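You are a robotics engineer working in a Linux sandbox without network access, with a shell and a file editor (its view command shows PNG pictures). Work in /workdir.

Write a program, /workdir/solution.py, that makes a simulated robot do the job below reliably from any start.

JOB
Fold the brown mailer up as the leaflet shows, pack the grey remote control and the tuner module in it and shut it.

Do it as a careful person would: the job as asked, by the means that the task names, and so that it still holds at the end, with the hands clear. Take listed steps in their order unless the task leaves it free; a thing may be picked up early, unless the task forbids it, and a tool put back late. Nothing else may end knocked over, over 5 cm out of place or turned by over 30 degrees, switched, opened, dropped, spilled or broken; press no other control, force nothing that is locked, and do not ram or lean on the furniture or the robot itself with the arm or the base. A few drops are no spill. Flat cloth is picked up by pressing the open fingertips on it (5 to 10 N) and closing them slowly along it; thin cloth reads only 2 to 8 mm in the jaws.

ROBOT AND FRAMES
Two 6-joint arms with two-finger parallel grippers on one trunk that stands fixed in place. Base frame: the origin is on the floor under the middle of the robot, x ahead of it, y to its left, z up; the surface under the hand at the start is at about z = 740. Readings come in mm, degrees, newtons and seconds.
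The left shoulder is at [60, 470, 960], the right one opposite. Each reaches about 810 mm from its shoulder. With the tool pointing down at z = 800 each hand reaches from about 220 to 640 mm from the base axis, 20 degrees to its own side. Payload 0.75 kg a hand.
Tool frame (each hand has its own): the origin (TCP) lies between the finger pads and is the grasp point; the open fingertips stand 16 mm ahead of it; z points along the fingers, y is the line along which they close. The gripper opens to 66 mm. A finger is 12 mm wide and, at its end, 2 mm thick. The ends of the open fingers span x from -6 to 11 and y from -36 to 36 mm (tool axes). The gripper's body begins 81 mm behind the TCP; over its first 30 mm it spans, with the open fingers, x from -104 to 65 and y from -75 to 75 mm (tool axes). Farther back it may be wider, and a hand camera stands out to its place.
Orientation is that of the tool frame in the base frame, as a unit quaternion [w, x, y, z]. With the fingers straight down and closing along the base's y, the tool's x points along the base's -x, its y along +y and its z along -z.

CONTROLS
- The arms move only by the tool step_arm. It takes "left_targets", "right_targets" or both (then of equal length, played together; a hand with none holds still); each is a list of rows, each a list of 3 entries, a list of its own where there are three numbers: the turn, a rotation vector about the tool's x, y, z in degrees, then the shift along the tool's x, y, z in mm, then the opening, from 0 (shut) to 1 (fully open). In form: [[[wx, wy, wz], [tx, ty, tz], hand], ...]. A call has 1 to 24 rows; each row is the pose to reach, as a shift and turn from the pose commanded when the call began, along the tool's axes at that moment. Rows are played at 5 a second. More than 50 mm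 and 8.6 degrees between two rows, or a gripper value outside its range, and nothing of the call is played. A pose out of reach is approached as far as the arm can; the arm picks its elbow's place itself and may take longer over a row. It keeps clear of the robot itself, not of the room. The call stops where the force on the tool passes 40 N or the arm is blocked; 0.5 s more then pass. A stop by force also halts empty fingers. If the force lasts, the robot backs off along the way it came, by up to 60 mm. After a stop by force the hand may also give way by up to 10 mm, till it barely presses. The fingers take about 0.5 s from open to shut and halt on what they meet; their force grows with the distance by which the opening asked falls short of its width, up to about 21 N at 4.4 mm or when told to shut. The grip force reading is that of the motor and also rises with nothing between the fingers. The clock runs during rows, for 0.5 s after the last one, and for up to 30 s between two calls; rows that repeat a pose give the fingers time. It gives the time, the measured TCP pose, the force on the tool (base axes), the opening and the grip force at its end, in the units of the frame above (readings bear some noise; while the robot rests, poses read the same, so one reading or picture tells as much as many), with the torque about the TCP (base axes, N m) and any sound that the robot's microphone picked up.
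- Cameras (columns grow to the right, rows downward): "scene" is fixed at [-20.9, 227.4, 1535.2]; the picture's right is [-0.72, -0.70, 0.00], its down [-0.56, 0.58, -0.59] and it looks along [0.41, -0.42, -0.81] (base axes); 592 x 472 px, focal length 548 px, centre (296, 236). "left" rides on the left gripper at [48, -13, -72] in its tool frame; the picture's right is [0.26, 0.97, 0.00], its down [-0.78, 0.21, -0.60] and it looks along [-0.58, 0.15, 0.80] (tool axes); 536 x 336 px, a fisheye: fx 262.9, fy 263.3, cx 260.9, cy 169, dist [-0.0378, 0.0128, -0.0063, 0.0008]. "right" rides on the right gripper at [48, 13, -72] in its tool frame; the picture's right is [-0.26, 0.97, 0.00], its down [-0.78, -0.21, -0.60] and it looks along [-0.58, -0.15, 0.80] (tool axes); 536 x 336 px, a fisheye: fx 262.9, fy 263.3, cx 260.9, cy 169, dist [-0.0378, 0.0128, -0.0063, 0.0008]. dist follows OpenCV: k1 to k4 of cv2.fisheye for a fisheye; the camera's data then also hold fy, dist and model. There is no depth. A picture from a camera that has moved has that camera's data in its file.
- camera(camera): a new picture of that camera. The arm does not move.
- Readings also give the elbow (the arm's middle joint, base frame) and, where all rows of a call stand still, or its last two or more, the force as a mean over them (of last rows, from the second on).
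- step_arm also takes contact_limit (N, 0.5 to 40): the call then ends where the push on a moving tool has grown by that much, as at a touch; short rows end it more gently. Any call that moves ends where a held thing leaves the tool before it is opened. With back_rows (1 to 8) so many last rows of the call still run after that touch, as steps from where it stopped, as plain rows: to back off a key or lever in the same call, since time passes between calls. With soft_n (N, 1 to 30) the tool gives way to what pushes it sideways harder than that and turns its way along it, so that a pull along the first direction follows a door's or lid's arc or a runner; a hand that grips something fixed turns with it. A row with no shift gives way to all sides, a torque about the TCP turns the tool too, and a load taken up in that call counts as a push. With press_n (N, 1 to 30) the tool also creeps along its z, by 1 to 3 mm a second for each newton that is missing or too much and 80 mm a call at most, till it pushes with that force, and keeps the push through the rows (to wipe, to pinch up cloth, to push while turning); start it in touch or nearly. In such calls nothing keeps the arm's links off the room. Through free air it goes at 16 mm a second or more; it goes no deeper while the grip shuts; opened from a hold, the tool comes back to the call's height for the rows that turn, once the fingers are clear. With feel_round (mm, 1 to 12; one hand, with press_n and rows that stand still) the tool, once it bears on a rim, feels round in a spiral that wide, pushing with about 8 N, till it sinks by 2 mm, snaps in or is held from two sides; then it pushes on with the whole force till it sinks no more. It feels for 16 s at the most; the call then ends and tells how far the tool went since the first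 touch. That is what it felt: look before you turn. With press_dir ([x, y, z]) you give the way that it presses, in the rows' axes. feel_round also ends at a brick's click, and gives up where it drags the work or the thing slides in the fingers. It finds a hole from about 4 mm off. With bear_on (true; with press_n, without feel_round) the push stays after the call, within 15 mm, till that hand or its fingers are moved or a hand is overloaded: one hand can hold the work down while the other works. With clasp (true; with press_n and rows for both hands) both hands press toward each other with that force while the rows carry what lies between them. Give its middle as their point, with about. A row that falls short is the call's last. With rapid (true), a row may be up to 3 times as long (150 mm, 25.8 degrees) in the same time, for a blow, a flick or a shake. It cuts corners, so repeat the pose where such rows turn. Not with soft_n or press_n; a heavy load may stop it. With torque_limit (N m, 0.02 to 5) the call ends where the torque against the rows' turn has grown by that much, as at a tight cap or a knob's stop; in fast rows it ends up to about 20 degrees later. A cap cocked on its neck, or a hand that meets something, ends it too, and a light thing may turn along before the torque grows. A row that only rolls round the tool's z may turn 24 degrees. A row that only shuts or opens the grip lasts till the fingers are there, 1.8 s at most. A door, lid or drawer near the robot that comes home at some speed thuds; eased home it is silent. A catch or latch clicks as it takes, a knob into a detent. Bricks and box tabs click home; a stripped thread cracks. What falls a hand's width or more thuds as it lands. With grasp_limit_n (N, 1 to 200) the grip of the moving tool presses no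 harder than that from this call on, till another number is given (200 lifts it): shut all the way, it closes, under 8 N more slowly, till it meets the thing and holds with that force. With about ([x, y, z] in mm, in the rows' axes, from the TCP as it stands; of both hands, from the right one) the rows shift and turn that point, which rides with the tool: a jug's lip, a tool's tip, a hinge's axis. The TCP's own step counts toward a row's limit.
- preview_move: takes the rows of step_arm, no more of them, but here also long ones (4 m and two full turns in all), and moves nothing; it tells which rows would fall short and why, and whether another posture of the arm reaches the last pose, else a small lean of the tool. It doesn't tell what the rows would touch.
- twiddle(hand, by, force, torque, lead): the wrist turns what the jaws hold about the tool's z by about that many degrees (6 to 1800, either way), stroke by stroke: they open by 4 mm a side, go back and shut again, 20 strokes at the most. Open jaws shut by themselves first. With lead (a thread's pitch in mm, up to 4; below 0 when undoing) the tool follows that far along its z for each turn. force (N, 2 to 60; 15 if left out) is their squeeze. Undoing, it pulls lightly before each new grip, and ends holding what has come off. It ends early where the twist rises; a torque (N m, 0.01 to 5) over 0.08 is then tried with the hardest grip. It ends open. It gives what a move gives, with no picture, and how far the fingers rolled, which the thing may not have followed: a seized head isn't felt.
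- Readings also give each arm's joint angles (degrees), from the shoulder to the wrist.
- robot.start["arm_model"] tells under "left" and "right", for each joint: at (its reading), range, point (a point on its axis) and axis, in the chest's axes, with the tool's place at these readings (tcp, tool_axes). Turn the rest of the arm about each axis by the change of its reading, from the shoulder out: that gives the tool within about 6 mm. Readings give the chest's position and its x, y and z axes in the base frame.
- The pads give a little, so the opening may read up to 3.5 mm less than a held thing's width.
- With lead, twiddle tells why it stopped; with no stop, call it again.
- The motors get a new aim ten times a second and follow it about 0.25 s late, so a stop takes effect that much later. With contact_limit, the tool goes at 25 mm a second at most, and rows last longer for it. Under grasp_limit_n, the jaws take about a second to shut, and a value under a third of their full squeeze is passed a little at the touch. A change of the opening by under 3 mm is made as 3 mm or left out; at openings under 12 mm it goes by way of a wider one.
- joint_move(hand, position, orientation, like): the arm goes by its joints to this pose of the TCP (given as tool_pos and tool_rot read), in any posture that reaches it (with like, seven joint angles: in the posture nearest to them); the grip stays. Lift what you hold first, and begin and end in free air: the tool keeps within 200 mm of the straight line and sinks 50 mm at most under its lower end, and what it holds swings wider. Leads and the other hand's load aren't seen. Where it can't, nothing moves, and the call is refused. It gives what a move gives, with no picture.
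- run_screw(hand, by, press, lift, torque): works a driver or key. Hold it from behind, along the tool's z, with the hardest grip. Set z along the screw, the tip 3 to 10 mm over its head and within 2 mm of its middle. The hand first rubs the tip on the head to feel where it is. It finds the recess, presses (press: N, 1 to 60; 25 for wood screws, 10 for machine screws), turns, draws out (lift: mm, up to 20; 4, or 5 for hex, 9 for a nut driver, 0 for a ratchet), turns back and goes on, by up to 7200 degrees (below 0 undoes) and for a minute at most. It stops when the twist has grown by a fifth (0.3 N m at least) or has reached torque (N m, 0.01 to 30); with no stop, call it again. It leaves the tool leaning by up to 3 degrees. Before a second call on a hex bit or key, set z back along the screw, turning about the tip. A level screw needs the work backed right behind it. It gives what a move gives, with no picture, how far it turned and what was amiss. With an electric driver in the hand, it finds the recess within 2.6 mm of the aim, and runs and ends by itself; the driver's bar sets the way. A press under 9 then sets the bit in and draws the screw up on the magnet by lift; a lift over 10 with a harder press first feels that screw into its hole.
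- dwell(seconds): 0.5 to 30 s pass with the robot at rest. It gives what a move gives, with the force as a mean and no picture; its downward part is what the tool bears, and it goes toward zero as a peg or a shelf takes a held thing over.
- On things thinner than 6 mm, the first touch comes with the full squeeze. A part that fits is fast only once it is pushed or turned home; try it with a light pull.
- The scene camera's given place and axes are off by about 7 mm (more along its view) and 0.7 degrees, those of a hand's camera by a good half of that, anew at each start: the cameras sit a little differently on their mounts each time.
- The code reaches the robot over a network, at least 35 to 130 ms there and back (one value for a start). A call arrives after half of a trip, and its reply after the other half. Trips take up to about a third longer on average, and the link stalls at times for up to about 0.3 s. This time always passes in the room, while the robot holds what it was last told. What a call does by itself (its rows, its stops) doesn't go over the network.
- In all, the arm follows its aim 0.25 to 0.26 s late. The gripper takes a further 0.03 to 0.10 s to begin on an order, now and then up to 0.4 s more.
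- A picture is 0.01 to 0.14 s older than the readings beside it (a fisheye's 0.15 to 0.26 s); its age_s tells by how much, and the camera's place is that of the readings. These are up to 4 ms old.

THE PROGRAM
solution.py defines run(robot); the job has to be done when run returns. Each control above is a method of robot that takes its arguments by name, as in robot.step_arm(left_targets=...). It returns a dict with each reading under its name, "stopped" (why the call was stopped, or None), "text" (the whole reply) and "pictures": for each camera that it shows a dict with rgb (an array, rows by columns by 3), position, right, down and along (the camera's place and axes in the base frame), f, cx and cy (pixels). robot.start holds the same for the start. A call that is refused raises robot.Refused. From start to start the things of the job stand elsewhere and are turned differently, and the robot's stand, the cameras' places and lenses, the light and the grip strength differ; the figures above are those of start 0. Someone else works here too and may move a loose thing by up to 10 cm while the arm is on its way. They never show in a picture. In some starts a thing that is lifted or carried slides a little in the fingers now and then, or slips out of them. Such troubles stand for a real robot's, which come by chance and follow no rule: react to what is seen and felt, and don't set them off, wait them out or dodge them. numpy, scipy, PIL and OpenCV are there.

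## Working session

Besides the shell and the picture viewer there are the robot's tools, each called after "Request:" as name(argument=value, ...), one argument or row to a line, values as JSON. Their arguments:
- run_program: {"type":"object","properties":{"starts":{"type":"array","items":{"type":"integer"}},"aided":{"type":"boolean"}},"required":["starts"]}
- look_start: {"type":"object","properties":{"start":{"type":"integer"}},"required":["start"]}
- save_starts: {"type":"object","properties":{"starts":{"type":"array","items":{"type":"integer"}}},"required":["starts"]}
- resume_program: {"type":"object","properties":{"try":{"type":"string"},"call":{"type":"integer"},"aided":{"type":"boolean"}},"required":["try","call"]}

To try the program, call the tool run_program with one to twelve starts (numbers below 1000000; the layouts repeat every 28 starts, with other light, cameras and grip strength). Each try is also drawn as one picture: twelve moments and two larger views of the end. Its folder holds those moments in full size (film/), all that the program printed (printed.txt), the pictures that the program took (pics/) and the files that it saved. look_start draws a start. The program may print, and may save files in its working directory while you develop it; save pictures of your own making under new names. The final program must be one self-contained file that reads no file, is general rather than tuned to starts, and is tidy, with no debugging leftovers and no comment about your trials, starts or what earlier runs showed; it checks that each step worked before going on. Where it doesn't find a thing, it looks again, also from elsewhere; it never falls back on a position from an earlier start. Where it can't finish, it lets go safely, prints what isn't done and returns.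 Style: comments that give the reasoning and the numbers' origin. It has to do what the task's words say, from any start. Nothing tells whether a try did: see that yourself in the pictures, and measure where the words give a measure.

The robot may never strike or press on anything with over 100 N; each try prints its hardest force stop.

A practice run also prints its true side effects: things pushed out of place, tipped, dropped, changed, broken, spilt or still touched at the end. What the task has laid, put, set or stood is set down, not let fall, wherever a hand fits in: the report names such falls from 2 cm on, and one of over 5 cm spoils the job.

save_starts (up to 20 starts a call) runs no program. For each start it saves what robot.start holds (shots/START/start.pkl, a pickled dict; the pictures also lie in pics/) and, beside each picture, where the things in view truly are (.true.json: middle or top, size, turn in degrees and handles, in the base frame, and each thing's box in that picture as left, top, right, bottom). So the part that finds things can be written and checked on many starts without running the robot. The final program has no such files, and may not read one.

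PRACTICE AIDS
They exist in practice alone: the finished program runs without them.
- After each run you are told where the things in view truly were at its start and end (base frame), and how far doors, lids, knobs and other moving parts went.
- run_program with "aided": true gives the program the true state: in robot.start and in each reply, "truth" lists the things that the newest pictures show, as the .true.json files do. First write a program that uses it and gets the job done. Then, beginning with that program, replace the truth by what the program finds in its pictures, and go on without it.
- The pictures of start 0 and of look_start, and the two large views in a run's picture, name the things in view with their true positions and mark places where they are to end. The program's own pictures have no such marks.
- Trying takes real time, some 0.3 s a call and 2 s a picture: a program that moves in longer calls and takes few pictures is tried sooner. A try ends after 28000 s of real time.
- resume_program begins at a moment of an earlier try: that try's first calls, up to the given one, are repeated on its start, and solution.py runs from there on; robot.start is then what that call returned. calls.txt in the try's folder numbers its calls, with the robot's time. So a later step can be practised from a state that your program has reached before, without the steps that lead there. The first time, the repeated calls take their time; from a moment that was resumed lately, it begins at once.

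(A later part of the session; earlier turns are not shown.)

```bash
cd /workdir && cat src/f_setup.py src/probe.py
```

```text
# ------------------------------------------------------------------------- the table and the goods

# Where the mailer is worked on. Nearer, the hands meet the robot's deck; farther or to a side,
# they do not reach across it.
WORK_X, WORK_Y = 376, -10


def scan_table(bench, shift=0):
    """Views from three places of either hand, so that together they see past the fingers."""
    views = []
    for x, y in ((380, 440), (270, 190), (330, 330)):
        bench.play({arm: arm.swing(Row(pose((x + shift, (y - shift) * arm.sign, 1000), aim(-10 * arm.sign, 90)), 1.0))
                    for arm in bench.arms})
        views += [bench.look(arm) for arm in bench.arms]
    return views


def map_table(bench, views):
    """Note how far the green mat is free: up to the leaflet's foot, and to a neighbour's place on the left."""
    blank = Plan.cover(mailer_faces(bench.B, {})[::2], 12)
    bench.mat = Plan.filled((Plan.mean(views, lambda view: view.green, 0) > .5) | blank, 40)
    bench.left_edge = Plan.Y[(bench.mat & (abs(Plan.X - 450) < 150)).mean(1) > .2].max()
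    ahead = ~bench.mat & (Plan.X > 500)
    bench.room = np.median([Plan.X[0, row].min(initial=800) for row in ahead[abs(Plan.Y[:, 0]) < 90]])
    bench.area = bench.mat | (Plan.X > 260) & (Plan.X < bench.room - 15) & (Plan.Y < bench.left_edge + 45)
    bench.home = on_table(min(WORK_X, bench.room - END_X - 8), WORK_Y, 0)


def locate_goods(bench, names, views=None):
    """Find goods on the table, roughly."""
    for shift in (0, 45, -30):
        views = views or scan_table(bench, shift)
        allowed = bench.area & ~Plan.cover(mailer_faces(bench.B, bench.angles)[:1])
        # The remote comes first: the tuner's shape would fit on it too, but not the other way round.
        for name in sorted(names):
            score, T = find_block(views, GOODS[name], allowed)
            if score < .6:
                break
            bench.goods[name] = T
            allowed &= ~Plan.cover(block_faces(T, GOODS[name]), 20)
        else:
            return
        views = None
    raise Trouble(f'the {name} was not found')


def over_block(T, turn, height, back=0.0, grip=1.0):
    """The row for fingers pointing down across a block at T, their tips at a height over its foot."""
    R = aim(turn, 90)
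    return Row(T @ pose(height * Z_AXIS + back * R[:, 0] - TIP[2] * R[:, 2], R), grip)


def best_turn(arm, *places):
    """Which way round the hand takes a block: the one that leaves the joints most room."""
    return max((90, -90), key=lambda turn: min(arm.margin(over_block(T, turn, height, back).pose) for T in places
                                               for height, back in ((6, 0), (100, 60))))


def hand_for(bench, name):
    return bench.left if bench.goods[name][1, 3] > bench.B[1, 3] else bench.right


def holds(arm):
    return arm.load and arm.width > GOODS[arm.load][0] - 8 and not arm.row.grip


def pick(bench, name):
    """Take a good by its sides; returns the arm."""
    size = GOODS[name]
    for _ in range(4):
        T, arm = bench.goods[name], hand_for(bench, name)
        turn = best_turn(arm, T)
        # From the first pose the fingers hide nothing of it; the second shows it is still there.
        bench.travel(arm, over_block(T, turn, 100, 60), wait=1)
        view = bench.look(arm)
        _, T = find_block([view], size, np.hypot(Plan.X - T[0, 3], Plan.Y - T[1, 3]) < 40)
        T, fit = fit_block(view, T if T[:3, 0] @ bench.goods[name][:3, 0] > 0 else T @ planar((0, 0, 180)), size)
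        if fit.share > .5:
            bench.go(arm, over_block(T, turn, 45), wait=1)
            T, fit = fit_block(bench.look(arm), T, size)
        if fit.share > .5:
            bench.go(arm, over_block(T, turn, 22), over_block(T, turn, 6), mm=8, wait=1)
            bench.grip(arm, 0.0, grasp_limit_n=200)
            if abs(arm.width - size[0]) < 5:
                bench.goods[name], arm.load = T, name
                return arm
            bench.grip(arm, 1.0)
        bench.rise(arm, 90)
        locate_goods(bench, bench.goods)
    raise Trouble(f'the {name} could not be picked up')


def carry(bench, arm, rows):
    """Play rows with a good in the hand, and make sure that it is still there."""
    bench.trace(arm, rows)
    if not holds(arm):
        raise Slipped(f'the {arm.load} slipped')


def set_down(bench, arm, T):
    """Lower the good in the hand onto the table at T, from just above."""
    turn = min((90, -90), key=lambda turn: gap(over_block(T, turn, 0).pose, arm.row.pose)[1])
    carry(bench, arm, arm.line([over_block(T, turn, height, grip=0.0) for height in (36, 12)], mm=15))
    bench.go(arm, over_block(T, turn, 5, grip=0.0), mm=3, wait=1)
    bench.goods[arm.load], arm.load = T, None
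    bench.grip(arm, 1.0)
    bench.rise(arm, 90)


def put_back(bench, arm):
    """Return the good in the hand to where it was taken from, passing over the mailer's walls."""
    T = bench.goods[arm.load]
    height = max(TABLE + 135 - arm.row.pose[2, 3], 0)
    carry(bench, arm, arm.line([Row(pose(height * Z_AXIS) @ arm.row.pose, 0.0)], mm=15))
    carry(bench, arm, arm.swing(over_block(T, best_turn(arm, T), 120, grip=0.0)))
    set_down(bench, arm, T)


def move_good(bench, name, spot):
    """Carry a good to a free spot, 3 cm over the table so that it has not far to fall."""
    arm = pick(bench, name)
    T = bench.goods[name]
    turn = best_turn(arm, T)
    goal = max((on_table(*spot, yaw_of(T) + d) for d in range(-75, 76, 15)),
               key=lambda G: min(arm.margin(over_block(G, turn, 6).pose), 20) - abs(G[0, 1]) * 5)
    carry(bench, arm, arm.line([over_block(T, turn, 36, grip=0.0)], mm=15))
    set_down(bench, arm, goal)


# --------------------------------------------------------------------------------- making room

def slide_path(B, goal, room):
    """Poses of the blank on its way, 5 mm or less apart; the lid's end stays short of room."""
    rim = np.concatenate(mailer_faces(np.eye(4), {}))
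    start, end = (vec(*T[:2, 3], yaw_of(T)) for T in (B, goal))
    path = []
    for x, y, yaw in np.linspace(start, end, int(norm((end - start) * (1, 1, 2)) / 5) + 2):
        path.append(on_table(min(x, room - 4 - (rim @ rot(Z_AXIS, yaw)[0]).max()), y, yaw))
    return path


def needed_room(path):
    """Cells of the plan that the blank passes over or that the fingers need beside it."""
    sides = apply(path[-1], [(x, y, 0) for x, y in ((-130, 180), (-70, 275), (45, 275), (125, 180),
                                                    (125, -180), (45, -275), (-70, -275), (-130, -180))])
    return Plan.cover([face for B in path[::2] + path[-1:] for face in mailer_faces(B, {})[::2]], 15) | Plan.cover([sides])


def free_spot(bench, name, needed):
    """The nearest place for a good on its own side: clear of the work, of the mat's edges, and easy to reach."""
    T, length = bench.goods[name], GOODS[name][1]
    others = Plan.cover([block_faces(P, GOODS[other])[0] for other, P in bench.goods.items() if other != name], 30)
    free = bench.area & (Plan.Y < bench.left_edge) & ~needed & ~others
    space = cv2.distanceTransform(free.astype(np.uint8), cv2.DIST_L2, 5) * Plan.CELL
    reach = np.hypot(Plan.X - 60, Plan.Y - 470 * np.sign(T[1, 3] - bench.B[1, 3]))
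    merit = (np.minimum(space, length / 2 + 22) - .05 * np.hypot(Plan.X - T[0, 3], Plan.Y - T[1, 3])
             - np.maximum(reach - 570, 0) - np.maximum(310 - Plan.X, 0))
    spot = np.unravel_index(merit.argmax(), merit.shape)
    return Plan.X[spot], Plan.Y[spot]


def clear_table(bench):
    """Move the goods out of the blank's way and of the place for the work."""
    views = scan_table(bench)
    map_table(bench, views)
    for _ in range(5):
        locate_goods(bench, GOODS, views)
        needed = needed_room(slide_path(bench.B, bench.home, bench.room))
        in_way = [name for name, T in bench.goods.items() if (Plan.cover(block_faces(T, GOODS[name])) & needed).any()]
        if not in_way:
            return
        for name in in_way:
            move_good(bench, name, free_spot(bench, name, needed))
        views = None
    raise Trouble('no room could be made for the mailer')


def slide_blank(bench, goal, room=np.inf):
    """Draw the blank to a goal with a fingertip on either side wall."""
    for _ in range(5):
        if bench.is_near(goal, 7, 2.5):
            return
        path = [bench.B] + slide_path(bench.B, goal, room)[1:]

        def touch(arm, B, height, force=np.zeros(3)):
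            R = aim(-90 * arm.sign, 62)
            return Row(pose(apply(B, (20, 128 * arm.sign, CARD + sole(R, 0) + height)) - R @ TIP, R), 0.0, force)

        def pull(arm, last, B):
            # The card rubs on the mat with 0.4 of the fingers' 5 N.
            way = (touch(arm, B, 0).pose - touch(arm, last, 0).pose)[:3, 3]
            return touch(arm, B, 0, 2 * way / (norm(way) + .5) - 5 * Z_AXIS)

        bench.play({arm: arm.swing(touch(arm, path[0], 80)) for arm in bench.arms})
        bench.play({arm: arm.line([touch(arm, path[0], 8)], mm=15) for arm in bench.arms})
        bench.play({arm: [touch(arm, path[0], 0, -f * Z_AXIS) for f in (0, 2, 4, 5)]
                    + [pull(arm, a, b) for a, b in zip(path, path[1:])] for arm in bench.arms})
        bench.play({arm: [touch(arm, path[-1], 0, -f * Z_AXIS) for f in (5, 5, 2, 0)]
                    + arm.line([touch(arm, path[-1], 90)]) for arm in bench.arms})
        bench.B = path[-1]
        bench.park(bench.left)
        bench.survey(bench.right)
    raise Trouble('the mailer could not be drawn into place')


def bring_blank(bench):
    clear_table(bench)
    slide_blank(bench, bench.home, bench.room)
    bench.park(*bench.arms)


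def set_up(bench):
    bench.park(*bench.arms)
    bench.find_blank()
    bench.calibrate(FIRST_SIGHTS)


def make_room(bench):
    bring_blank(bench)
    bench.calibrate(CLOSE_SIGHTS)


# ============================ development probe (not part of the final program)
import pickle, copy, inspect, traceback, time, os, sys
np.set_printoptions(precision=1, suppress=True, linewidth=250)
TN = {n: 'brown mailer ' + {'front': 'front wall', 'back': 'back wall', 'lid': 'lid', 'tuck': 'tuck flap'}.get(
    n, n.replace('outer', 'outer wall').replace('top', 'wall top').replace('inner', 'inner wall').replace('wing', 'lid wing')) for n in list(PANELS)[1:]}
def short(n): return ''.join(w[0] for w in n.split()[:-1]) + n.split()[-1][:3] if ' ' in n else n
class Spy:
    def __init__(s, robot):
        s.robot, s.start, s.Refused = robot, robot.start, robot.Refused
        s.moves = []; s.n = 0; s.ang = {}; s.B = None; s.things = {}; s.lines = []; s.log = []; s.states = {}; s.shown = {}; s.last = robot.start; s.t0 = time.time(); s.note(robot.start)
    def note(s, r):
        T = r.get('truth')
        if T:
            T = {t['name']: t for t in (T['things'] if isinstance(T, dict) else T)}; s.things.update(T)
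            s.ang.update({n: T[k]['now'] for n, k in TN.items() if k in T}); m = T.get('brown mailer')
            if m: s.B = on_table(*m['centre'][:2], m['yaw'] + 90)
        return r
    def call(s, f, k):
        r = s.note(getattr(s.robot, f)(**k)); s.n += 1
        if f != 'camera': s.last = r
        if r.get('stopped'): s.say('STOP', r['stopped'][:80])
        if r.get('heard'): s.say('HEARD', r['heard'])
        for key in r:
            if 'out of reach' in key: s.say('REACH', key[:6], str(r[key])[:150])
        return r
    def step_arm(s, **k): return s.call('step_arm', k)
    def joint_move(s, **k): s.say('. sync', k['hand']); return s.call('joint_move', k)
    def camera(s, **k): return s.call('camera', k)
    def dwell(s, **k): return s.call('dwell', k)
    def say(s, *a): s.lines.append(f'#{s.n} ' + ' '.join(str(np.round(x, 1)) if isinstance(x, (np.ndarray, float)) else str(x) for x in a))
    def changes(s):
        now = {k: round(v) for k, v in s.ang.items()}; out = ' '.join(f'{short(k)}={v}' for k, v in now.items() if abs(v - s.shown.get(k, 0)) > 1)
        s.shown.update({k: v for k, v in now.items() if abs(v - s.shown.get(k, 0)) > 1})
        if s.B is not None:
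            b = vec(*s.B[:2, 3], yaw_of(s.B)).round().astype(int)
            if abs(b - s.shown.get('B', 0)).max() > 1: s.shown['B'] = b; out += f' B{b}'
        return out
def caller():
    skip = ('caller', 'play', 'trace', 'go', 'travel', 'grip', 'press', 'rise', 'park', 'carry', 'pin_command', 'look', 'survey', 'measure', 'wrapped', '<genexpr>', '<listcomp>')
    f = inspect.currentframe()
    while f.f_code.co_name in skip: f = f.f_back
    return f'{f.f_code.co_name}:{f.f_lineno - f.f_code.co_firstlineno}'
def wrap(cls, name):
    def deco(g):
        f = cls[name] if isinstance(cls, dict) else getattr(cls, name)
        def wrapped(*a, **k): return g(f, *a, **k)
        cls.__setitem__(name, wrapped) if isinstance(cls, dict) else setattr(cls, name, wrapped)
    return deco
@wrap(Rig, 'play')
def play(f, b, paths, *a, **k):
    s = b.robot
    if hasattr(type(s.robot), 'check'): s.robot.check(b, b.orders_for(paths), caller())
    try: return f(b, paths, *a, **k)
    finally:
        for arm in paths:
            q = arm.solve(arm.reading); o = arm.order
            if q is not None: s.moves.append((s.n, arm.name, caller(), o.joints, o.lead, arm.solve(o.command), q, o.row.force))
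        for arm in list(paths)[:2 if 'tuck_in' in caller() else 1]:
          if b.B is not None: s.say('.', caller(), arm.name[0], b.tip(arm), 'e', (b.tip(arm) - arm.mirror @ apply(inv(b.B) @ arm.row.pose, TIP)).round().astype(int), 'F', (arm.mirror @ b.B[:3, :3].T @ s.last[arm.name + '_ft_force']).round().astype(int), 'w', arm.width, 'o', int(norm(s.last[b.other(arm).name + '_ft_force'])), s.changes())
@wrap(Rig, 'look')
def look(f, b, arm=None):
    s = b.robot; v = f(b, arm); v.arm = arm
    s.log.append(dict(n=s.n, cam=arm.name if arm else 'scene', by=caller(), picture=v.picture, camera=v.camera, seen=v.seen > 0, B=b.B, angles=dict(b.angles), tB=s.B, tang=dict(s.ang), things={k: t for k, t in s.things.items() if 'mailer' not in k}, goods=dict(b.goods)))
    return v
def off(s, B): return None if s.B is None else vec(*(inv(s.B) @ B)[:2, 3], yaw_of(inv(s.B) @ B))
FITS = []
@wrap(Fit, '__init__')
def fit_init(f, self, *a): f(self, *a); FITS.append(self)
def fit_says(): x = FITS[-1]; return f'n{x.count} s{x.share:.2f} e{x.error:.2f}'
@wrap(Bench, 'measure')
def measure(f, b, view, B):
    scans = list(b.doubts); ok = f(b, view, B); s = b.robot; s.log[-1].update(fitB=b.B, fit=dict(b.angles), ok=ok, scans=scans)
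    s.say('SURVEY', caller(), view.arm.name[0], ok, fit_says(), 'B', vec(*b.B[:2, 3], yaw_of(b.B)).round(), 'off', off(s, b.B), ' '.join(f'{short(k)}={v:.0f}/{s.ang.get(k, -99):.0f}' for k, v in b.angles.items() if (abs(v - s.ang.get(k, v)) > 5 or k in (scans or ()))))
    return ok
@wrap(Bench, 'fit_errors')
def fit_errors(f, b): m = f(b); b.robot.say('. cal', b.sightings[-1].arm.name[0], fit_says(), 'misfit', m, 'off', off(b.robot, b.B)); return m
@wrap(globals(), 'fit_block')
def _fit_block(f, view, T, size):
    R, fit = f(view, T, size); s = SPY[0]; t = s.things.get('tuner module' if size[0] == 40 else 'grey remote control')
    s.say('BLOCK', caller(), fit_says(), vec(*R[:2, 3], yaw_of(R)).round(), 'off', t and vec(*(R[:2, 3] - t['centre'][:2]), (yaw_of(R) - t['yaw'] + 90) % 180 - 90)); return R, fit
@wrap(globals(), 'find_block')
def _find_block(f, view, size, *a):
    sc, T = f(view, size, *a); SPY[0].say('. find', size[1], f'{sc:.2f}', vec(*T[:2, 3], yaw_of(T)).round()); return sc, T
@wrap(globals(), 'map_table')
def _map_table(f, b, v): f(b, v); b.robot.say('MAP room', b.room, 'edge', b.left_edge)
@wrap(globals(), 'free_spot')
def _free_spot(f, b, *a): r = f(b, *a); b.robot.say('SPOT', a[0], vec(*r)); return r
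SPY = []
def freeze(b):
    return dict(known={a.name: a.command_known for a in b.arms}, B=b.B, angles=dict(b.angles), goods=dict(b.goods), places=list(b.places), sightings=[(x.arm.name, *x[1:]) for x in b.sightings], more={k: copy.deepcopy(v) for k, v in vars(b).items() if k not in ('robot', 'movers', 'arms', 'left', 'right', 'sightings', 'B', 'angles', 'goods', 'places')},
                arms=[(a.errors, tuple(a.order.row), tuple(a.order[1:])) for a in b.arms], spy=(b.robot.n, dict(b.robot.ang), b.robot.B, dict(b.robot.things)), last={k: v for k, v in b.robot.last.items() if k != 'pictures'})
def thaw(b, st):
    b.B, b.angles, b.goods, b.places = st['B'], dict(st['angles']), dict(st['goods']), list(st['places']); vars(b).update(st['more'])
    b.sightings = [Sighting(getattr(b, x[0]), *x[1:]) for x in st['sightings']]
    for a, (e, row, rest) in zip(b.arms, st['arms']): a.errors = e; a.command_known = st.get('known', {}).get(a.name, True); a.order = Order(Row(*row), *rest)
    s = b.robot; s.n, s.ang, s.B, s.things = st['spy']
@wrap(globals(), 'retreat')
def _retreat(f, b):
    e = sys.exc_info()[1]; b.robot.say('TROUBLE', [f'{x.name}:{x.lineno}' for x in traceback.extract_tb(e.__traceback__) if x.name != 'wrapped'][1:], repr(e)[:130]); print(b.robot.lines[-1][-150:])
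    if STRICT: raise KeyError('strict')
    f(b)
STRICT = False
def run(robot):
    s = Spy(robot); SPY[:] = [s]; b = Bench(s); names = [f.__name__ for f, _ in STEPS]; first = 0
    try:
        if RESUME:
            thaw(b, pickle.load(open(f'/workdir/runs/{RESUME[0]}/states.pkl', 'rb'))[RESUME[1]]); first = names.index(RESUME[1]) + 1
        if hasattr(type(robot), 'prepare'): first = robot.prepare(b, names, first)
        for f, _ in STEPS[first:]:
            why = attempt(b, f)
            if why: s.say('GAVE UP', f.__name__, why); print(s.lines[-1]); return
            s.states[f.__name__] = freeze(b); s.say('MARK', f.__name__, 't', s.last.get('t'), f'real {time.time() - s.t0:.0f}', s.changes())
            if f.__name__ == UNTIL: break
        print('ok')
    except Exception as e:
        s.say('FAIL', [f'{x.name}:{x.lineno}' for x in traceback.extract_tb(e.__traceback__) if x.name != 'wrapped'][1:], repr(e)); print(s.lines[-1][-150:])
    finally:
        open('say.txt', 'w').write('\n'.join(s.lines) + '\n'); pickle.dump(s.moves, open('moves.pkl', 'wb')); pickle.dump(s.log, open('log.pkl', 'wb')); pickle.dump(s.states, open('states.pkl', 'wb'))
```

```bash
cd /workdir && cat src/g_fold.py
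```

```text
# -------------------------------------------------------------------------------- folding the tray
# A crease of this card springs back fully from 12 degrees, and from more to about 0.58 of the
# excess. So a flap that is to stay upright is first folded nearly double.

HOLD = 12       # N on the floor panel: far more than it takes to bend a crease (2 to 3 N)
RAISED = 14     # degrees from which a fingertip fits under a flap's edge
TOP_FOLDED = (84, 64, 105, 58, -2, -10)     # see between()


def sole(R, finger):
    """How far the lowest corner of a fingertip lies under the middle of its inner edge."""
    return -min((R @ (x, finger * y, 0))[2] for x in (-5.5, 5.5) for y in (0, 2))


def hold_floor(bench, arm, x=0, pitch=60):
    """Pin the floor panel with shut fingertips; the other hand looks whether they are on it."""
    R, before = aim(-90, pitch, 180), bench.B
    bench.travel(arm, bench.at(arm, (x, 42, 85), R))
    bench.go(arm, bench.at(arm, (x, 42, 10), R), mm=15)
    bench.trace(arm, [bench.at(arm, (x, 42, 4), R, force=(0, 0, -HOLD * k)) for k in (.2, .4, .7, 1)])
    bench.survey(bench.other(arm))
    if not bench.is_near(before, 20, 8):
        raise Trouble('the mailer has been moved')


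def let_go(bench, arm):
    bench.press(arm, .6 * HOLD, .3 * HOLD, 0)
    bench.rise(arm, 80)


def slide_tray(bench, arm, x, y):
    """Slide the mailer by the wall that the hand holds, and set it square."""
    goal = on_table(x, y, 0)
    bench.go(arm, Row(goal @ inv(bench.B) @ arm.row.pose, 0.0, -Z_AXIS), mm=5, deg=1.5, wait=1)
    bench.B = goal


def beside(bench, arm, x, y, z, pitch, grip=1.0, force=(0, 0, 0)):
    """The row for the outer finger's tip at a side flap; its jaws close across the flap's edge."""
    R = aim(-90, pitch, -90)
    return bench.at(arm, (x, y, z + sole(R, 1)), R, grip, 1, force)


def pry_up(bench, arm, x, edge, length, squeeze, top, depth):
    """Lift a side flap off the table by its edge, to the angle top.

    No finger fits under flat card. So the outer pad stands on the table, aiming depth under it; the
    jaws press it against the edge with a set force, and it rises, taking the edge along by friction.
    The inner finger stays in the air, and the other hand takes up the push.
    """
    holder, hinge = bench.other(arm), edge - length

    def row(y, z, angle=0.0, share=0.0, grip=1.0):
        c, s = cos_sin(angle)
        return beside(bench, arm, x, y, z, 81, force=.75 * squeeze * share * vec(0, -c, -s))._replace(grip=grip)

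    def braced(shares):
        # The card's friction on the mat bears 4 N of the squeeze.
        push = row(edge, 0, share=1 - 4 / squeeze).force
        return [holder.row._replace(force=-HOLD * Z_AXIS - k * push) for k in shares]

    bench.travel(arm, row(edge + 7, 80))
    bench.go(arm, row(edge + 7, 5), mm=15)
    bench.go(arm, row(edge + 7, -depth), row(edge + 2, -depth), mm=2)
    bench.play({arm: [row(edge, -depth, 0, k, 0.0) for k in (.3, .6, 1)], holder: braced((.3, .6, 1))},
               grasp_limit_n=squeeze)
    arc = [(hinge + length * cos_sin(a)[0], length * cos_sin(a)[1], a) for a in range(1, top + 1)]
    bench.trace(arm, [row(*place, 1, 0.0) for place in arc])
    y, z, _ = arc[-1]
    bench.play({arm: [row(y, z + 1, top, .5), row(y + 5, z + 3)], holder: braced((.5, 0))}, grasp_limit_n=200)
    bench.go(arm, row(edge + 7, z + 3), mm=15)


def crease_ear(bench, arm, name, depth):
    """Fold an ear in to 160 degrees, from where it springs back upright."""
    end, flat = 1 if 'back' in name else -1, bench.angles[name] < 30

    def row(y, z, angle=0):
        # The hand stands upright at the front, where the deck is near; at the back it leans to reach.
        return beside(bench, arm, 82 * end, y, z, np.interp(angle, (80, 140), (65 if end > 0 else 80, 80)), .8)

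    def under(angle):
        (c, s), r = cos_sin(angle), np.interp(angle, (10, 45), (48, 42))
        return row(EAR_Y + r * c + HALF * s, r * s - HALF * c, angle)

    bench.expect(name, 86)
    if flat:
        pry_up(bench, arm, 82 * end, 143, 53, 4, 53, depth)
    else:
        bench.travel(arm, beside(bench, arm, 82 * end, 150, 80, 80))
    bench.go(arm, row(149, 6), row(138, 7), *map(under, range(20, 161, 10)), mm=10, wait=2)
    bench.go(arm, row(80, 45, 160), row(100, 70, 160), row(100, 110, 160))


def bend_inner(bench, arm, depth):
    """Bend an inner side wall up, so that a finger fits under it; its crease is twice an ear's length."""
    bench.expect(f'{arm.name} inner', 20, 45)
    pry_up(bench, arm, -3, 221, 60, 9, 46, depth)
    bench.rise(arm, 80)


def prepare_side(bench, arm):
    """Crease both ears of a side, and bend its inner wall."""
    holder, inner = bench.other(arm), f'{arm.name} inner'
    ears = f'{arm.name} back ear', f'{arm.name} front ear'
    if not bench.is_near(bench.home, 20, 6):
        bring_blank(bench)
    hold_floor(bench, holder)
    for depth in (1.5, 3, 2, 4):
        for ear in ears:
            if bench.angles[ear] < 75:
                crease_ear(bench, arm, ear, depth)
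        if bench.angles[inner] < RAISED:
            bend_inner(bench, arm, depth)
        bench.survey(arm)
        if bench.angles[inner] >= RAISED and all(bench.angles[ear] >= 75 for ear in ears):
            bench.park(arm)
            let_go(bench, holder)
            return bench.park(holder)
    raise Trouble(f'the flaps on the {arm.name} could not be lifted')


def prepare_left(bench):
    prepare_side(bench, bench.left)


def prepare_right(bench):
    prepare_side(bench, bench.right)


def tilt_wall(bench, name):
    """Bend the back or the front wall up by its right ear, so that a finger fits under it."""
    left, right = bench.arms
    end, R, pinch = (1, aim(0, 96), (36, 36)) if name == 'back' else (-1, aim(0, 76), (30, 38))
    point = vec((WALL_X + pinch[0]) * end, EAR_Y + 1, HALF + pinch[1]) + 10 * R[:, 2]

    def row(angle, grip=0.0, over=0):
        T = turn_about((WALL_X * end, 0, HALF), -end * Y_AXIS, angle) @ pose(point, R)
        return bench.at(right, T[:3, 3] + (0, 0, over), T[:3, :3], grip)

    hold_floor(bench, left)
    for _ in range(3):
        now = bench.angles[name]
        bench.expect(name, 18, 42)
        bench.travel(right, row(now, .4, 60))
        bench.go(right, row(now, .4), mm=15, wait=1)
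        bench.grip(right, 0.0, grasp_limit_n=200)
        # Beyond 54 degrees the hand's camera would meet the other ear.
        bench.trace(right, map(row, [*np.arange(now, 54, 3), 54, 54, 49, 44, 39, 34]))
        bench.grip(right, .3)
        bench.rise(right, 70)
        bench.survey(right)
        if bench.angles[name] > 8:
            bench.park(right)
            let_go(bench, left)
            return bench.park(left)
    raise Trouble(f'the {name} wall could not be lifted')


def tilt_back(bench):
    if not bench.is_near(bench.home, 20, 6):
        bring_blank(bench)
    tilt_wall(bench, 'back')


def tilt_front(bench):
    # With the lid off the table there is room under the leaning leaflet.
    if not bench.is_near(on_table(WORK_X, WORK_Y, 0), 9, 4):
        slide_blank(bench, on_table(WORK_X, WORK_Y, 0))
    tilt_wall(bench, 'front')


def raise_front(bench, arm):
    """Push the front wall upright with one finger, and end holding it between both."""
    def row(x, z, grip=1.0, upright=0.0, force=0.0):
        R = rot(X_AXIS, -15 * upright) @ aim(0, 84 + 6 * upright, -90)
        return bench.at(arm, (x, 44, z + sole(aim(0, 84, -90), 1)), R, grip, 1, (force, 0, 0))

    def under(angle, r, grip=1.0):
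        c, s = cos_sin(angle)
        return row(-WALL_X - r * c - HALF * s, max(r * s - HALF * c, 0), grip, np.interp(angle, (30, 90), (0, 1)),
                   grip * np.interp(angle, (0, 30, 90), (1, 1.6, 2.5)))

    bench.expect('front', 87)
    bench.travel(arm, row(-125, 80))
    bench.go(arm, row(-125, 4), mm=15, wait=1)
    bench.go(arm, row(-112, 4), mm=4)
    bench.trace(arm, [under(a, np.interp(a, (0, 50), (56, 46))) for a in (*range(6, 31, 3), *range(35, 91, 5))])
    bench.trace(arm, [under(90, r, grip) for r, grip in ((43, .8), (40, .6), (38, .4), (36, .2), (36, 0), (36, 0))])


def astride(bench, arm, x, z, pitch, grip, y=EAR_Y + 1):
    """The row for fingers that reach in over the front wall, one on each side of a side wall."""
    R = aim(0, pitch, 180)
    return bench.at(arm, (x, y, z + sole(R, 0)), R, grip)


def prop_front(bench, arm):
    """Stand the open fingers astride the front ear: they pin the floor and keep the front wall up."""
    bench.travel(arm, astride(bench, arm, 0, 100, 56, .4))
    bench.go(arm, astride(bench, arm, 10, 35, 48, .4), astride(bench, arm, 23, 9, 44, .4), mm=12, wait=1)
    bench.go(arm, astride(bench, arm, 26, CARD, 44, .4), mm=3, wait=1)
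    # The wall springs back with 2 N. Were it to lean out by 5 degrees, its ear would block the side wall's top.
    bench.trace(arm, [arm.row._replace(force=bench.B[:3, :3] @ (2 * k, 0, -12 * k)) for k in (.25, .5, .75, 1)])


def raise_back(bench, arm):
    """Raise the back wall by the lid's far end, where it takes least force, till its ear is in the other hand."""
    holder, start = bench.other(arm), bench.angles['back']

    def row(angle, inward, away=(0, 0, 0)):
        # The lower finger goes under the tuck from the side, and the hand rolls as the lid rises.
        share = np.interp(angle, (16, 90), (0, 1))
        point = vec(WALL_X + 200, 78.5, 0) + inward * vec(.33, -.82, -.47)
        R = aim(-68 - 4 * share, 28, -62 + 52 * share)
        return bench.at(arm, apply(turn_about((WALL_X, 0, HALF), -Y_AXIS, angle), point) + away, R, 1.0, 1)

    bench.expect('back', 87)
    bench.travel(arm, row(start - 3, -25, (0, 0, 60)))
    bench.go(arm, row(start - 3, 16, (0, 35, 0)), row(start - 3, 16), mm=12)
    # The lid's own crease gives by some degrees, so the push goes on to 96.
    bench.trace(arm, [row(a, np.interp(a, (start, start + 20), (16, 32))) for a in np.linspace(start, 96, 31)])
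    bench.trace(holder, [holder.row._replace(grip=0.0)] * 3, grasp_limit_n=200)
    bench.go(arm, row(86, 32), row(86, -25), mm=10)


def check_upright(bench, arm, name):
    bench.expect(name, 87)
    bench.survey(arm, (ASIDE, ABOVE))
    if bench.angles[name] < 78:
        raise Trouble(f'the {name} wall does not stand')


def at_side(bench, arm, y, z, pitch, width=0.0, force=(0, 0)):
    """The row for the inner finger's tip at a side wall, 22 mm ahead of its middle to miss the lid."""
    R = aim(-90, pitch, -90) @ rot(Y_AXIS, -12)
    return bench.at(arm, (-22, y, z), R, width / OPEN, -1, (0, *force))


def round_side(bench, arm, angle, r, force=0.0, pitch=62, width=0):
    """The row for that tip at an angle and a distance from the outer wall's crease; pitch and width are the last."""
    y, z = (SIDE_Y, HALF) + r * vec(*cos_sin(angle))
    return at_side(bench, arm, y, z, np.interp(angle, (55, 88), (50, pitch)), np.interp(angle, (45, 65), (0, width)),
                   force * vec(*cos_sin(angle + 95)))


def between(bench, arm, station):
    """The row for a station: y and z of the inner fingertip, of the outer one, and of the force."""
    y, z, outer_y, outer_z, *force = station
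    across = outer_y - y, z - outer_z
    return at_side(bench, arm, y, z, np.degrees(np.arctan2(*across)), norm(across), force)


def steer_tips(bench, arm, *stations):
    bench.trace(arm, [between(bench, arm, station) for a, b in zip(stations, stations[1:])
                      for station in np.linspace(a, b, 5)[1:]])


def lift_side(bench, arm):
    """Lift a side by its bent inner wall, the only part that a finger fits under; it then rests at 50 degrees."""
    bench.expect(f'{arm.name} outer', 50, 90)
    bench.travel(arm, at_side(bench, arm, 232, 45, 50))
    bench.go(arm, at_side(bench, arm, 226, 10, 50), mm=12, wait=1)
    bench.go(arm, *(at_side(bench, arm, y, z, 50) for y, z in ((214, 10), (209, 21), (201, 31), (186, 31), (171, 34))),
             mm=4)
    bench.trace(arm, [round_side(bench, arm, a, np.interp(a, (25, 50), (84, 90)), 1) for a in range(25, 98, 3)]
                + [round_side(bench, arm, a, 92) for a in range(89, 45, -7)])


def roll_side(bench, arm):
    """Push the outer wall upright, and fold the narrow top over the ears.

    The inner finger bears on the inner wall 7 mm from its crease, where it has twice the lever on
    the top's crease, so that one yields. It presses down rather than in, which would tip the tray.
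    """
    bench.travel(arm, round_side(bench, arm, 40, 92))
    bench.go(arm, round_side(bench, arm, 40, 74), mm=5)
    bench.trace(arm, [round_side(bench, arm, a, 74, 1, 76, 22) for a in range(42, 91, 3)])
    steer_tips(bench, arm, (93.3, 75.4, 114.5, 70, -1, 0), (90.5, 74.5, 112, 69, -1.5, -4),
               (87.5, 72.5, 109, 67, -2, -8), (85.5, 68.5, 107, 63, -2, -10), TOP_FOLDED)
    bench.angles[f'{arm.name} top'] = 45.0
    # A folded top lets the hand sink under its row; a finger that has slid onto the top itself stays higher.
    if bench.tip(arm)[2] > 61.5:
        raise Trouble('the top of the side wall did not fold')


def roll_again(bench, arm):
    """Stand up a rolled side that has sprung open. Its inner wall now points inward, so the outer finger pushes."""
    def station(angle, r):
        (c, s), (across_z, across_y) = cos_sin(angle), 64 * vec(*cos_sin(np.interp(angle, (45, 90), (42, 50))))
        y, z = SIDE_Y + r * c + HALF * s, HALF + r * s - HALF * c
        return y - across_y, z + across_z, y, z, 0, 0

    start = min(bench.angles[f'{arm.name} outer'], 88) - 10
    bench.travel(arm, between(bench, arm, station(start, 115)))
    steer_tips(bench, arm, station(start, 115), station(start, 80), *(station(a, 56) for a in np.linspace(start, 90, 5)),
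               (66, 84, 95, 57, 0, 0), (80, 73, 96, 58, 0, 0), (82, 66, 99, 57, -1, -6), TOP_FOLDED)


def seat_tabs(bench, arm):
    """Swing the inner wall down, pinch it to the outer one and slide down both, which draws the tabs into their slots."""
    def row(z, pitch=90, force=0.0):
        return at_side(bench, arm, 90.5, z, pitch, force=(0, -force))

    bench.angles[f'{arm.name} inner'] = 62.0
    steer_tips(bench, arm, TOP_FOLDED, (78, 55, 100, 50, -1, -4), (68, 40, 98, 40, 0, 0), (65, 29, 96, 33, 0, 0),
               (73, 28.5, 95, 32, 0, 0), (80, 30.5, 95, 32, 0, 0), (87, 33, 95, 32, 0, 0))
    bench.trace(arm, [row(32, pitch) for pitch in (83, 83, 86, 90, 90)])
    bench.trace(arm, [row(z, force=min(12, 3 * (32 - z))) for z in (31, *range(30, 17, -2), 18)], grasp_limit_n=14)
    bench.trace(arm, [Row(arm.tool() @ pose((0, 0, -3)), .4)] * 3, grasp_limit_n=200)
    bench.rise(arm, 60)


def press_top(bench, arm):
    """Press on the inner edge of the wall's top, which takes the tabs their last two millimetres."""
    bench.travel(arm, at_side(bench, arm, 88, 120, 90))
    bench.go(arm, at_side(bench, arm, 88, 80, 90), at_side(bench, arm, 88, 69, 90), mm=6, wait=1)
    bench.trace(arm, [at_side(bench, arm, 88, 65, 90, force=(0, -force)) for force in (3, 6, 9, 12, 15, 17, 17)])
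    bench.rise(arm, 60)


def lock_side(bench, arm):
    """Roll a side wall over its ears till both tabs click; a new try goes on from how the wall is found."""
    outer, top, inner = (f'{arm.name} {part}' for part in ('outer', 'top', 'inner'))
    bench.clicks = 0
    for _ in range(4):
        try:
            if bench.angles[outer] < 30:
                if bench.angles[inner] < RAISED - 4:
                    bend_inner(bench, arm, 2.5)
                lift_side(bench, arm)
            (roll_side if bench.angles[inner] < 42 else roll_again)(bench, arm)
            seat_tabs(bench, arm)
        except Trouble:
            bench.back_out(arm)
        bench.expect(outer, 90 if bench.clicks else 50, 90)
        bench.survey(arm, (ASIDE, ABOVE))
        if bench.angles[outer] > 78:        # only its tabs can keep it up
            press_top(bench, arm)
            if bench.clicks >= 2:
                bench.angles.update(dict.fromkeys((outer, top, inner), 90.0))
                bench.locked.add(arm.name)
                return bench.park(arm)
    raise Trouble(f'the tabs of the {arm.name} wall did not click home')


def fold_right(bench):
    """Raise the front and back walls; the left hand keeps them up till the right side locks them."""
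    left, right = bench.arms
    if 'right' in bench.locked:
        return
    hold_floor(bench, left, 22, 66)
    raise_front(bench, right)
    let_go(bench, left)
    if not bench.is_near(on_table(WORK_X, WORK_Y, 0), 18, 6):
        bench.park(left)
        slide_tray(bench, right, WORK_X, WORK_Y)
    check_upright(bench, left, 'front')
    prop_front(bench, left)
    bench.grip(right, .3)
    bench.rise(right, 70)
    check_upright(bench, right, 'front')
    raise_back(bench, right)
    check_upright(bench, right, 'back')
    lock_side(bench, right)
    bench.go(left, Row(left.row.pose, .4), wait=2)
    bench.rise(left, 90)
    bench.go(left, astride(bench, left, -10, 130, 60, .4))
    bench.park(left)


def fold_left(bench):
    """The right hand holds the tray by its finished wall while the left one rolls the other."""
    left, right = bench.arms

    def row(x, z, pitch=50):
        return astride(bench, right, x, z, pitch, .45, 89)

    if 'left' in bench.locked:
        return
    bench.survey(right)
    bench.travel(right, row(-6, 100, 58))
    bench.go(right, row(6, 40, 53), row(18, 9), mm=12, wait=1)
    # The left hand's body will reach 363 mm out, and the neighbour's things begin 35 mm beyond the mat.
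    aside = np.clip(bench.left_edge - 335, -70, WORK_Y)
    if not bench.is_near(on_table(WORK_X, aside, 0), 12, 5):
        bench.grip(right, 0.0, grasp_limit_n=200)
        slide_tray(bench, right, WORK_X, aside)
        bench.go(right, row(18, 9), wait=2)
    bench.go(right, row(18, CARD), mm=3, wait=1)
    bench.press(right, 3, 6, 10, 13)
    bench.grip(right, 0.0, grasp_limit_n=200)
    bench.survey(left, (ASIDE, ABOVE))
    lock_side(bench, left)
    bench.press(right, 8, 4, 1)
    slide_tray(bench, right, WORK_X, WORK_Y)
    bench.go(right, Row(right.row.pose, .45), wait=2)
    bench.go(right, row(6, 40, 53), row(-6, 110, 58), mm=15)
    bench.park(right)
```

```bash
cd /workdir && cat src/h_pack.py
```

```text
# ------------------------------------------------------------------------------------- packing
# The lid stands over the back wall, so a hand only gets into the tray leaning toward the front.
# Both goods therefore go in at the back, and the first is drawn forward to make room.

INSIDE = ((-35, 90, 190, -80, 85, 0), (-45, 60, 200, -40, 88, 0))      # poses that see the tray's floor


def leaning(bench, turn, x, z, lean, grip=0.0, force=(0, 0, 0)):
    """The row for fingertips in the tray's middle plane, with the jaws closing from front to back."""
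    R = rot(Y_AXIS, -lean) @ aim(turn, 90)
    return Row(bench.B @ pose(vec(x, 0, z) - TIP[2] * R[:, 2], R), grip, bench.B[:3, :3] @ force)


def leaning_turn(bench, arm):
    return max((90, -90), key=lambda turn: arm.margin(leaning(bench, turn, 16, 10, 22).pose))


def at_front(bench, arm, x, y, z, grip):
    return bench.at(arm, (x, y, z), aim(-90, 85), grip)


def hold_front(bench, arm, x, y):
    """Pinch the front wall from above, slide the tray to x and y by it, and press it down."""
    bench.survey(arm)
    bench.travel(arm, at_front(bench, arm, -75, 220, 100, .45))
    bench.go(arm, *(at_front(bench, arm, x, 28, z, .45) for x, z in ((-75, 90), (-57, 72), (-57, 38))), mm=15, wait=1)
    bench.grip(arm, 0.0, grasp_limit_n=200)
    if not .8 < arm.width < 2 * CARD:
        raise Trouble('the front wall is not between the fingers')
    slide_tray(bench, arm, x, y)
    bench.press(arm, 3, 6, 8)


def free_front(bench, arm):
    bench.press(arm, 4, 0)
    bench.grip(arm, .4)
    bench.go(arm, *(at_front(bench, arm, *point, .4) for point in ((-57, 28, 72), (-75, 28, 90), (-75, 220, 100))))
    bench.park(arm)


def put_in(bench, arm, name, x, lean, extra):
    """Set a good down in the tray at x; its lower edge is 5 mm plus extra over the fingers' reach."""
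    bench.survey(arm)
    if not bench.is_near(on_table(WORK_X, WORK_Y, 0), 30, 10):
        hold_front(bench, arm, WORK_X, WORK_Y)
        free_front(bench, arm)
        bench.survey(arm)
    bench.park(arm)
    arm = pick(bench, name)
    turn, width = leaning_turn(bench, arm), GOODS[name][0]
    z = CARD + 5 + width / 2 * cos_sin(lean)[1] + extra

    def row(height, grip=0.0):
        # Going down half as slanted as the hand leans keeps both fingers clear of the walls.
        return leaning(bench, turn, x - (height - z) * np.tan(np.radians(lean)) / 2, height, lean, grip)

    carry(bench, arm, arm.line([Row(pose(90 * Z_AXIS) @ arm.row.pose, 0.0)], mm=15))
    carry(bench, arm, arm.swing(Row(pose(230 * arm.sign * Y_AXIS) @ row(120).pose, 0.0)))
    carry(bench, arm, arm.line([row(120), row(z + 8)], mm=15))
    bench.go(arm, row(z), mm=3, wait=1)
    del bench.goods[name]
    arm.load = None
    bench.grip(arm, (width + 8) / OPEN)
    bench.go(arm, row(z + 25, arm.row.grip), mm=8)
    bench.go(arm, row(130, arm.row.grip), mm=15)
    return arm


def find_inside(bench, view, name, x_range):
    """How far back in the tray a good lies."""
    allowed = Plan.cover([apply(bench.B, [(x_range[i], y, 0) for i, y in ((0, -55), (1, -55), (1, 55), (0, 55))])])
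    score, T = find_block([view], GOODS[name], allowed, CARD)
    T, fit = fit_block(view, pose(CARD * Z_AXIS) @ T, GOODS[name])
    if score < .5 or fit.share < .3:
        raise Trouble(f'the {name} is not in the mailer')
    return (inv(bench.B) @ T)[0, 3]


def draw_tuner(bench, arm, start, end):
    """Draw the tuner from one x to another with a fingertip on its top."""
    turn, top = leaning_turn(bench, arm), CARD + GOODS['tuner module'][2] - 1

    def row(x, z, force=(0, 0, 0)):
        # The spot and the lean suit the place: clear of the lid at the back, and of the front wall ahead.
        spot = x + np.interp(start, (-30, 0), (10, 6))
        return leaning(bench, turn, spot, z, np.interp(x, (-24, 16), (17.5, 22)), force=force)

    bench.travel(arm, row(-20, 130))
    bench.go(arm, row(max(start - 6, -28), top + 25), mm=15)
    bench.go(arm, row(start, top), mm=4, wait=1)
    bench.trace(arm, [row(start, top, (0, 0, -2))] * 2
                + [row(x, top, (.7 * np.sign(end - start), 0, -2)) for x in np.linspace(start, end, 12)])
    bench.go(arm, row(end - 2, 60), row(-20, 130), mm=12)


def settle_tuner(bench, arm, search, wanted):
    """Look for the tuner within one range of x and bring it into another; returns the last view."""
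    for _ in range(5):
        view = bench.survey(arm, INSIDE)
        x = find_inside(bench, view, 'tuner module', search)
        if wanted[0] < x < wanted[1]:
            return view
        draw_tuner(bench, arm, x, np.mean(wanted))
    raise Trouble('the tuner module could not be brought to its place in the mailer')


def pack(bench, name, *place):
    """Put a good in, unless an earlier try did; returns a hand to look into the tray with."""
    return put_in(bench, hand_for(bench, name), name, *place) if name in bench.goods else bench.right


def pack_tuner(bench):
    arm = pack(bench, 'tuner module', 16, 22, 0)
    settle_tuner(bench, arm, (-36, 36), (-30, -16))     # leaves 45 mm or more for the remote
    bench.park(arm)


def pack_remote(bench):
    arm = pack(bench, 'remote control', 28, 27, 3)
    # The opening fingers push the tuner forward, but the tuck has to come down in front of it.
    find_inside(bench, settle_tuner(bench, arm, (-36, -5), (-27, -8)), 'remote control', (5, 36))
    bench.park(arm)


# ------------------------------------------------------------------------------ shutting the lid

SHUT_X = 360        # the lid's top is reached only this near


def crease_tuck(bench, arm):
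    """Pinch the tuck from the side and roll it to 112 degrees; it springs back to about 55."""
    lid = panel_frames(bench.angles)['lid']

    def row(angle, y=53, grip=0.0):
        T = lid @ turn_about((TUCK_X, 0, 0), -Y_AXIS, angle) @ pose((TUCK_X + 35, y, 0), aim(-90, 0, 90))
        return bench.at(arm, T[:3, 3], T[:3, :3], grip)

    now = bench.angles['tuck']
    bench.expect('tuck', 54)
    bench.travel(arm, row(now, 170, .6))
    bench.go(arm, row(now, 53, .6), mm=15, wait=1)
    bench.grip(arm, 0.0, grasp_limit_n=200)
    bench.trace(arm, map(row, [*np.arange(now, 112, 4.5), 112, 112, *range(105, 55, -7)]))
    bench.grip(arm, .4)
    bench.go(arm, row(56, 170, .4), mm=15)


def crease_wing(bench, arm):
    """Sweep a wing round with one fingertip and press it flat on the lid; it springs back to square."""
    lid, name = panel_frames(bench.angles)['lid'], f'{arm.name} wing'

    def row(out, ahead, grip=1.0, force=(0, 0)):
        # Low on the wing, so that the push bends the wing's crease and not the lid's.
        T = lid @ pose((LID_X + 57, WING_Y + out, ahead), aim(-90, 0, -90) @ rot(Y_AXIS, 15))
        return bench.at(arm, T[:3, 3], T[:3, :3], grip, -1, lid[:3, :3] @ (0, *force))

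    def behind(angle):
        (c, s), r = cos_sin(angle), np.interp(angle, (30, 90), (45, 39))
        give = np.interp(angle, (0, 25, 50, 100), (0, 6, 6, 0))         # the lid yields to the push
        return row(r * c + 2 * s, r * s - 2 * c + give, force=(-s, c))

    bench.expect(name, 91)
    bench.travel(arm, Row(pose(50 * Z_AXIS) @ row(130, -22).pose, 1.0))
    bench.go(arm, row(80, -22), row(45, -22), mm=15)
    bench.trace(arm, map(behind, range(-20, 143, 6)))
    bench.trace(arm, [row(-32, HALF + 33 * g, g) for g in (.8, .6, .4, .2, .1, 0, 0, 0)], grasp_limit_n=10)
    bench.trace(arm, [row(-32, HALF + 33 * g, g) for g in (.3, .6, 1)]
                + [row(*p) for p in ((-20, 42), (0, 45), (20, 42), (40, 40), (70, 40), (100, 40))], grasp_limit_n=200)


def crease_lid(bench, arm, y):
    """Crease the wing on this hand's side, and the tuck, while the other hand holds the tray at y."""
    holder, wing = bench.other(arm), f'{arm.name} wing'
    hold_front(bench, holder, SHUT_X, y)
    bench.survey(arm, (ASIDE, ABOVE))
    if bench.angles['tuck'] < 25:
        crease_tuck(bench, arm)
    if bench.angles[wing] < 78:
        crease_wing(bench, arm)
    bench.park(arm)
    free_front(bench, holder)
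    bench.survey(holder)
    bench.park(holder)
    if bench.angles['tuck'] < 25 or bench.angles[wing] < 78:
        raise Trouble(f'the tuck or the {wing} does not stay folded')


def crease_right(bench):
    crease_lid(bench, bench.right, 0)


def crease_left(bench):
    # The left hand will lie level, 12 cm over the table, and has to clear the neighbour's things.
    crease_lid(bench, bench.left, min(bench.left_edge - 305, 0))


def outside(bench, arm, name, r, lid, tuck, R, force=0.0, off=0.0):
    """The row for shut fingertips on the outside of the lid or the tuck, r from its crease."""
    T = panel_frames({'back': 90, 'lid': lid, 'tuck': tuck})[name]
    inward = T[:3, 2]
    corner = max((R @ (x, y, 0) for x in (-5.5, 0, 5.5) for y in (-2, 0, 2)), key=lambda c: c @ inward - .01 * c @ c)
    point = apply(T, (PANELS[name][1][0] + r, 0, -HALF - off))
    # On the tuck, friction carries a quarter as much again toward the crease.
    return bench.at(arm, point - corner, R, force=force * (inward - .25 * (name == 'tuck') * T[:3, 0]))


def tuck_in(bench):
    """Fold the tuck under and tip the lid, till the tuck is behind the front wall; then press the lid home.

    The tuck's edge clears that wall only if it is bent by 104 degrees when the lid passes 60. Bent
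    by much more than 120, it would keep too little spring to hold the lid shut. The left fingertips
    bend the tuck. The right ones tip the lid a little faster, so that the tuck slides down the left
    ones and not off them; their push also keeps the light box from sliding away.
    """
    left, right = bench.arms
    trims = dict.fromkeys(bench.arms, np.zeros(3))

    def on_lid(lid, force=0.0, off=0.0):
        R = aim(np.interp(lid, (20, 50), (-112, -90)), np.interp(lid, (20, 50), (36, 62)), -90)
        return outside(bench, right, 'lid', 50, lid, 0, R, force, off - 1.5)

    def on_tuck(lid, tuck, r, force=0.0, off=0.0):
        return outside(bench, left, 'tuck', r, lid, tuck, aim(-20, np.interp(lid + tuck, (100, 165), (70, 55))), force, off)

    def play(paths, lid):
        """The arms yield by up to 6 mm a newton here, so what one falls short is added to its next rows."""
        bench.play({arm: [row._replace(pose=pose(trims[arm]) @ row.pose) for row in paths[arm]] for arm in paths})
        across = bench.B[:3, :3] @ rot(Y_AXIS, -lid) @ X_AXIS
        for arm, rows in paths.items():
            short = apply(rows[-1].pose, TIP) - apply(arm.tool(), TIP)
            # Along the lid, the right hand would only drag the box.
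            trims[arm] = trims[arm] + .6 * (short if arm is left else across * (across @ short))

    # The lid's and the tuck's angle, the left fingertips' distance from the crease, and both hands' forces.
    stations = vec((0, 53, 44, 0, 0), (10, 70, 44, .6, 0), (20, 85, 43, 1.1, .5), (32, 101, 41, 1.6, 1.3),
                   (44, 111, 38, 2, 2.4), (53, 114, 36, 2.2, 3.2), (62, 114, 33, 2.4, 3.7), (71, 108, 28, 2.4, 4))
    stations[:, 0] = stations[:, 0].clip(bench.angles['lid'])       # after a miss, the lid rests half shut
    bench.travel(left, Row(pose((0, 100, 10)) @ on_tuck(*stations[0, :4], 30).pose, 0.0))
    for off in (16, 7):
        play({left: left.line([on_tuck(*stations[0, :4], off)], mm=12)}, 0)
    for a, b in zip(stations, stations[1:3]):
        play({left: [on_tuck(*p[:4]) for p in np.linspace(a, b, 7)[1:]]}, 0)
    lid, force = stations[2, 0], stations[2, 4]
    bench.travel(right, Row(pose((0, -140, 70)) @ on_lid(lid, 0, 20).pose, 0.0))
    play({right: right.line([on_lid(lid, 0, 20)], mm=15)}, lid)
    play({right: [on_lid(lid, 0, off) for off in (16, 12, 8, 4, 0)] + [on_lid(lid, force)]}, lid)
    for a, b in zip(stations[2:], stations[3:]):
        for part in np.split(np.linspace(a, b, 9)[1:], 2):
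            play({left: [on_tuck(*p[:4]) for p in part], right: [on_lid(p[0], p[4]) for p in part]}, part[-1, 0])
    # The tuck's edge is now 17 mm down behind the front wall.
    play({left: [on_tuck(71, 107, 28, force, off) for force, off in ((1.5, 0), (.7, 0), (0, 5), (0, 15), (0, 25), (0, 35))],
          right: [on_lid(lid, 5) for lid in (73, 75, 77, 79, 81, 83)]}, 83)
    play({right: [on_lid(90, force) for force in (6, 8, 10, 10, 6, 3, 0)]}, 90)
    bench.play({arm: arm.line([Row(pose(90 * Z_AXIS) @ arm.row.pose, 0.0)]) for arm in bench.arms})
    bench.park(*bench.arms)


def press_lid(bench, arm):
    """Press on the lid near its front; returns how far it then stands over the walls."""
    def row(force, off=0):
        return outside(bench, arm, 'lid', 92, 90, 90, aim(-60, 85), force, off)

    bench.travel(arm, row(0, 70))
    bench.go(arm, row(0, 15), mm=15)
    bench.trace(arm, [row(0, off) for off in (12, 9, 6, 3, 0)] + [row(force) for force in (2, 4, 6, 6)])
    height = (arm.tool() - arm.row.pose)[2, 3]
    bench.rise(arm, 70)
    return height


def check_lid(bench):
    bench.expect('lid', 90, 90)
    bench.angles['tuck'] = 60.0     # as it rests when it is free; in the box it is out of sight
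    bench.survey(bench.right, (ASIDE, ABOVE))
    if bench.angles['lid'] < 72:
        raise Trouble('the lid did not stay shut')


def shut_lid(bench):
    if bench.angles['lid'] < 62:
        if not bench.is_near(on_table(SHUT_X, bench.B[1, 3], 0), 30, 10) and bench.angles['lid'] < 20:
            hold_front(bench, bench.right, SHUT_X, 0)
            free_front(bench, bench.right)
        bench.survey(bench.left, (ASIDE, ABOVE))
        bench.park(bench.left)
        bench.doubts['lid'] = np.linspace(0, 90, 13)
        tuck_in(bench)
    check_lid(bench)
    if press_lid(bench, bench.right) > 7:
        raise Trouble('something keeps the lid from shutting fully')
    check_lid(bench)
    bench.park(bench.right)


# ----------------------------------------------------------------------------------- the whole job

# Each step begins and ends with the hands parked, and goes on from how it finds things.
STEPS = ((set_up, 'find the mailer'),
         (make_room, 'lay it within reach'),
         (prepare_left, 'crease the flaps on the left'),
         (prepare_right, 'crease the flaps on the right'),
         (tilt_back, 'lift the back wall'),
         (tilt_front, 'lift the front wall'),
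         (fold_right, 'raise these walls and lock the right side over their ears'),
         (fold_left, 'lock the left side'),
         (pack_tuner, 'pack the tuner module'),
         (pack_remote, 'pack the remote control'),
         (crease_right, 'fold the tuck and the right wing'),
         (crease_left, 'fold the left wing'),
         (shut_lid, 'shut the lid'))


def retreat(bench):
    """Let go safely from wherever a step ended; a hand that holds the mailer down goes last."""
    for arm in sorted(bench.arms, key=lambda arm: arm not in bench.movers):
        for _ in range(3):
            with suppress(Trouble, bench.robot.Refused):
                if holds(arm):
                    put_back(bench, arm)
                bench.back_out(arm)
                bench.park(arm)
                break


def take_stock(bench):
    """See how things stand after a step that went wrong."""
    for name in ('front', 'back'):
        if not bench.locked and bench.angles[name] > 45:
            bench.expect(name, 48)      # it was only held up, and has sprung back
    if bench.sightings:
        bench.survey(bench.right)
        bench.park(bench.right)
    for arm in bench.arms:
        if arm.load and not holds(arm):
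            name, arm.load = arm.load, None
            try:
                locate_goods(bench, [name])
            except Trouble:
                del bench.goods[name]       # not on the table: the packing looks for it in the tray
            bench.park(*bench.arms)


def attempt(bench, step):
    """Try a step up to four times; returns why the last try failed, or None."""
    for tries in range(4):
        try:
            if tries:
                take_stock(bench)
            return step(bench)
        except (Trouble, bench.robot.Refused) as trouble:
            why = trouble
            retreat(bench)
        if any(map(holds, bench.arms)):
            break       # any further move would open the hand in mid-air
    return why


def run(robot):
    bench = Bench(robot)
    for done, (step, _) in enumerate(STEPS):
        why = attempt(bench, step)
        if why:
            print(f'Gave up: {why}. Not done: {"; ".join(task for _, task in STEPS[done:])}.')
            return
    print('The mailer is folded, packed and shut.')
```

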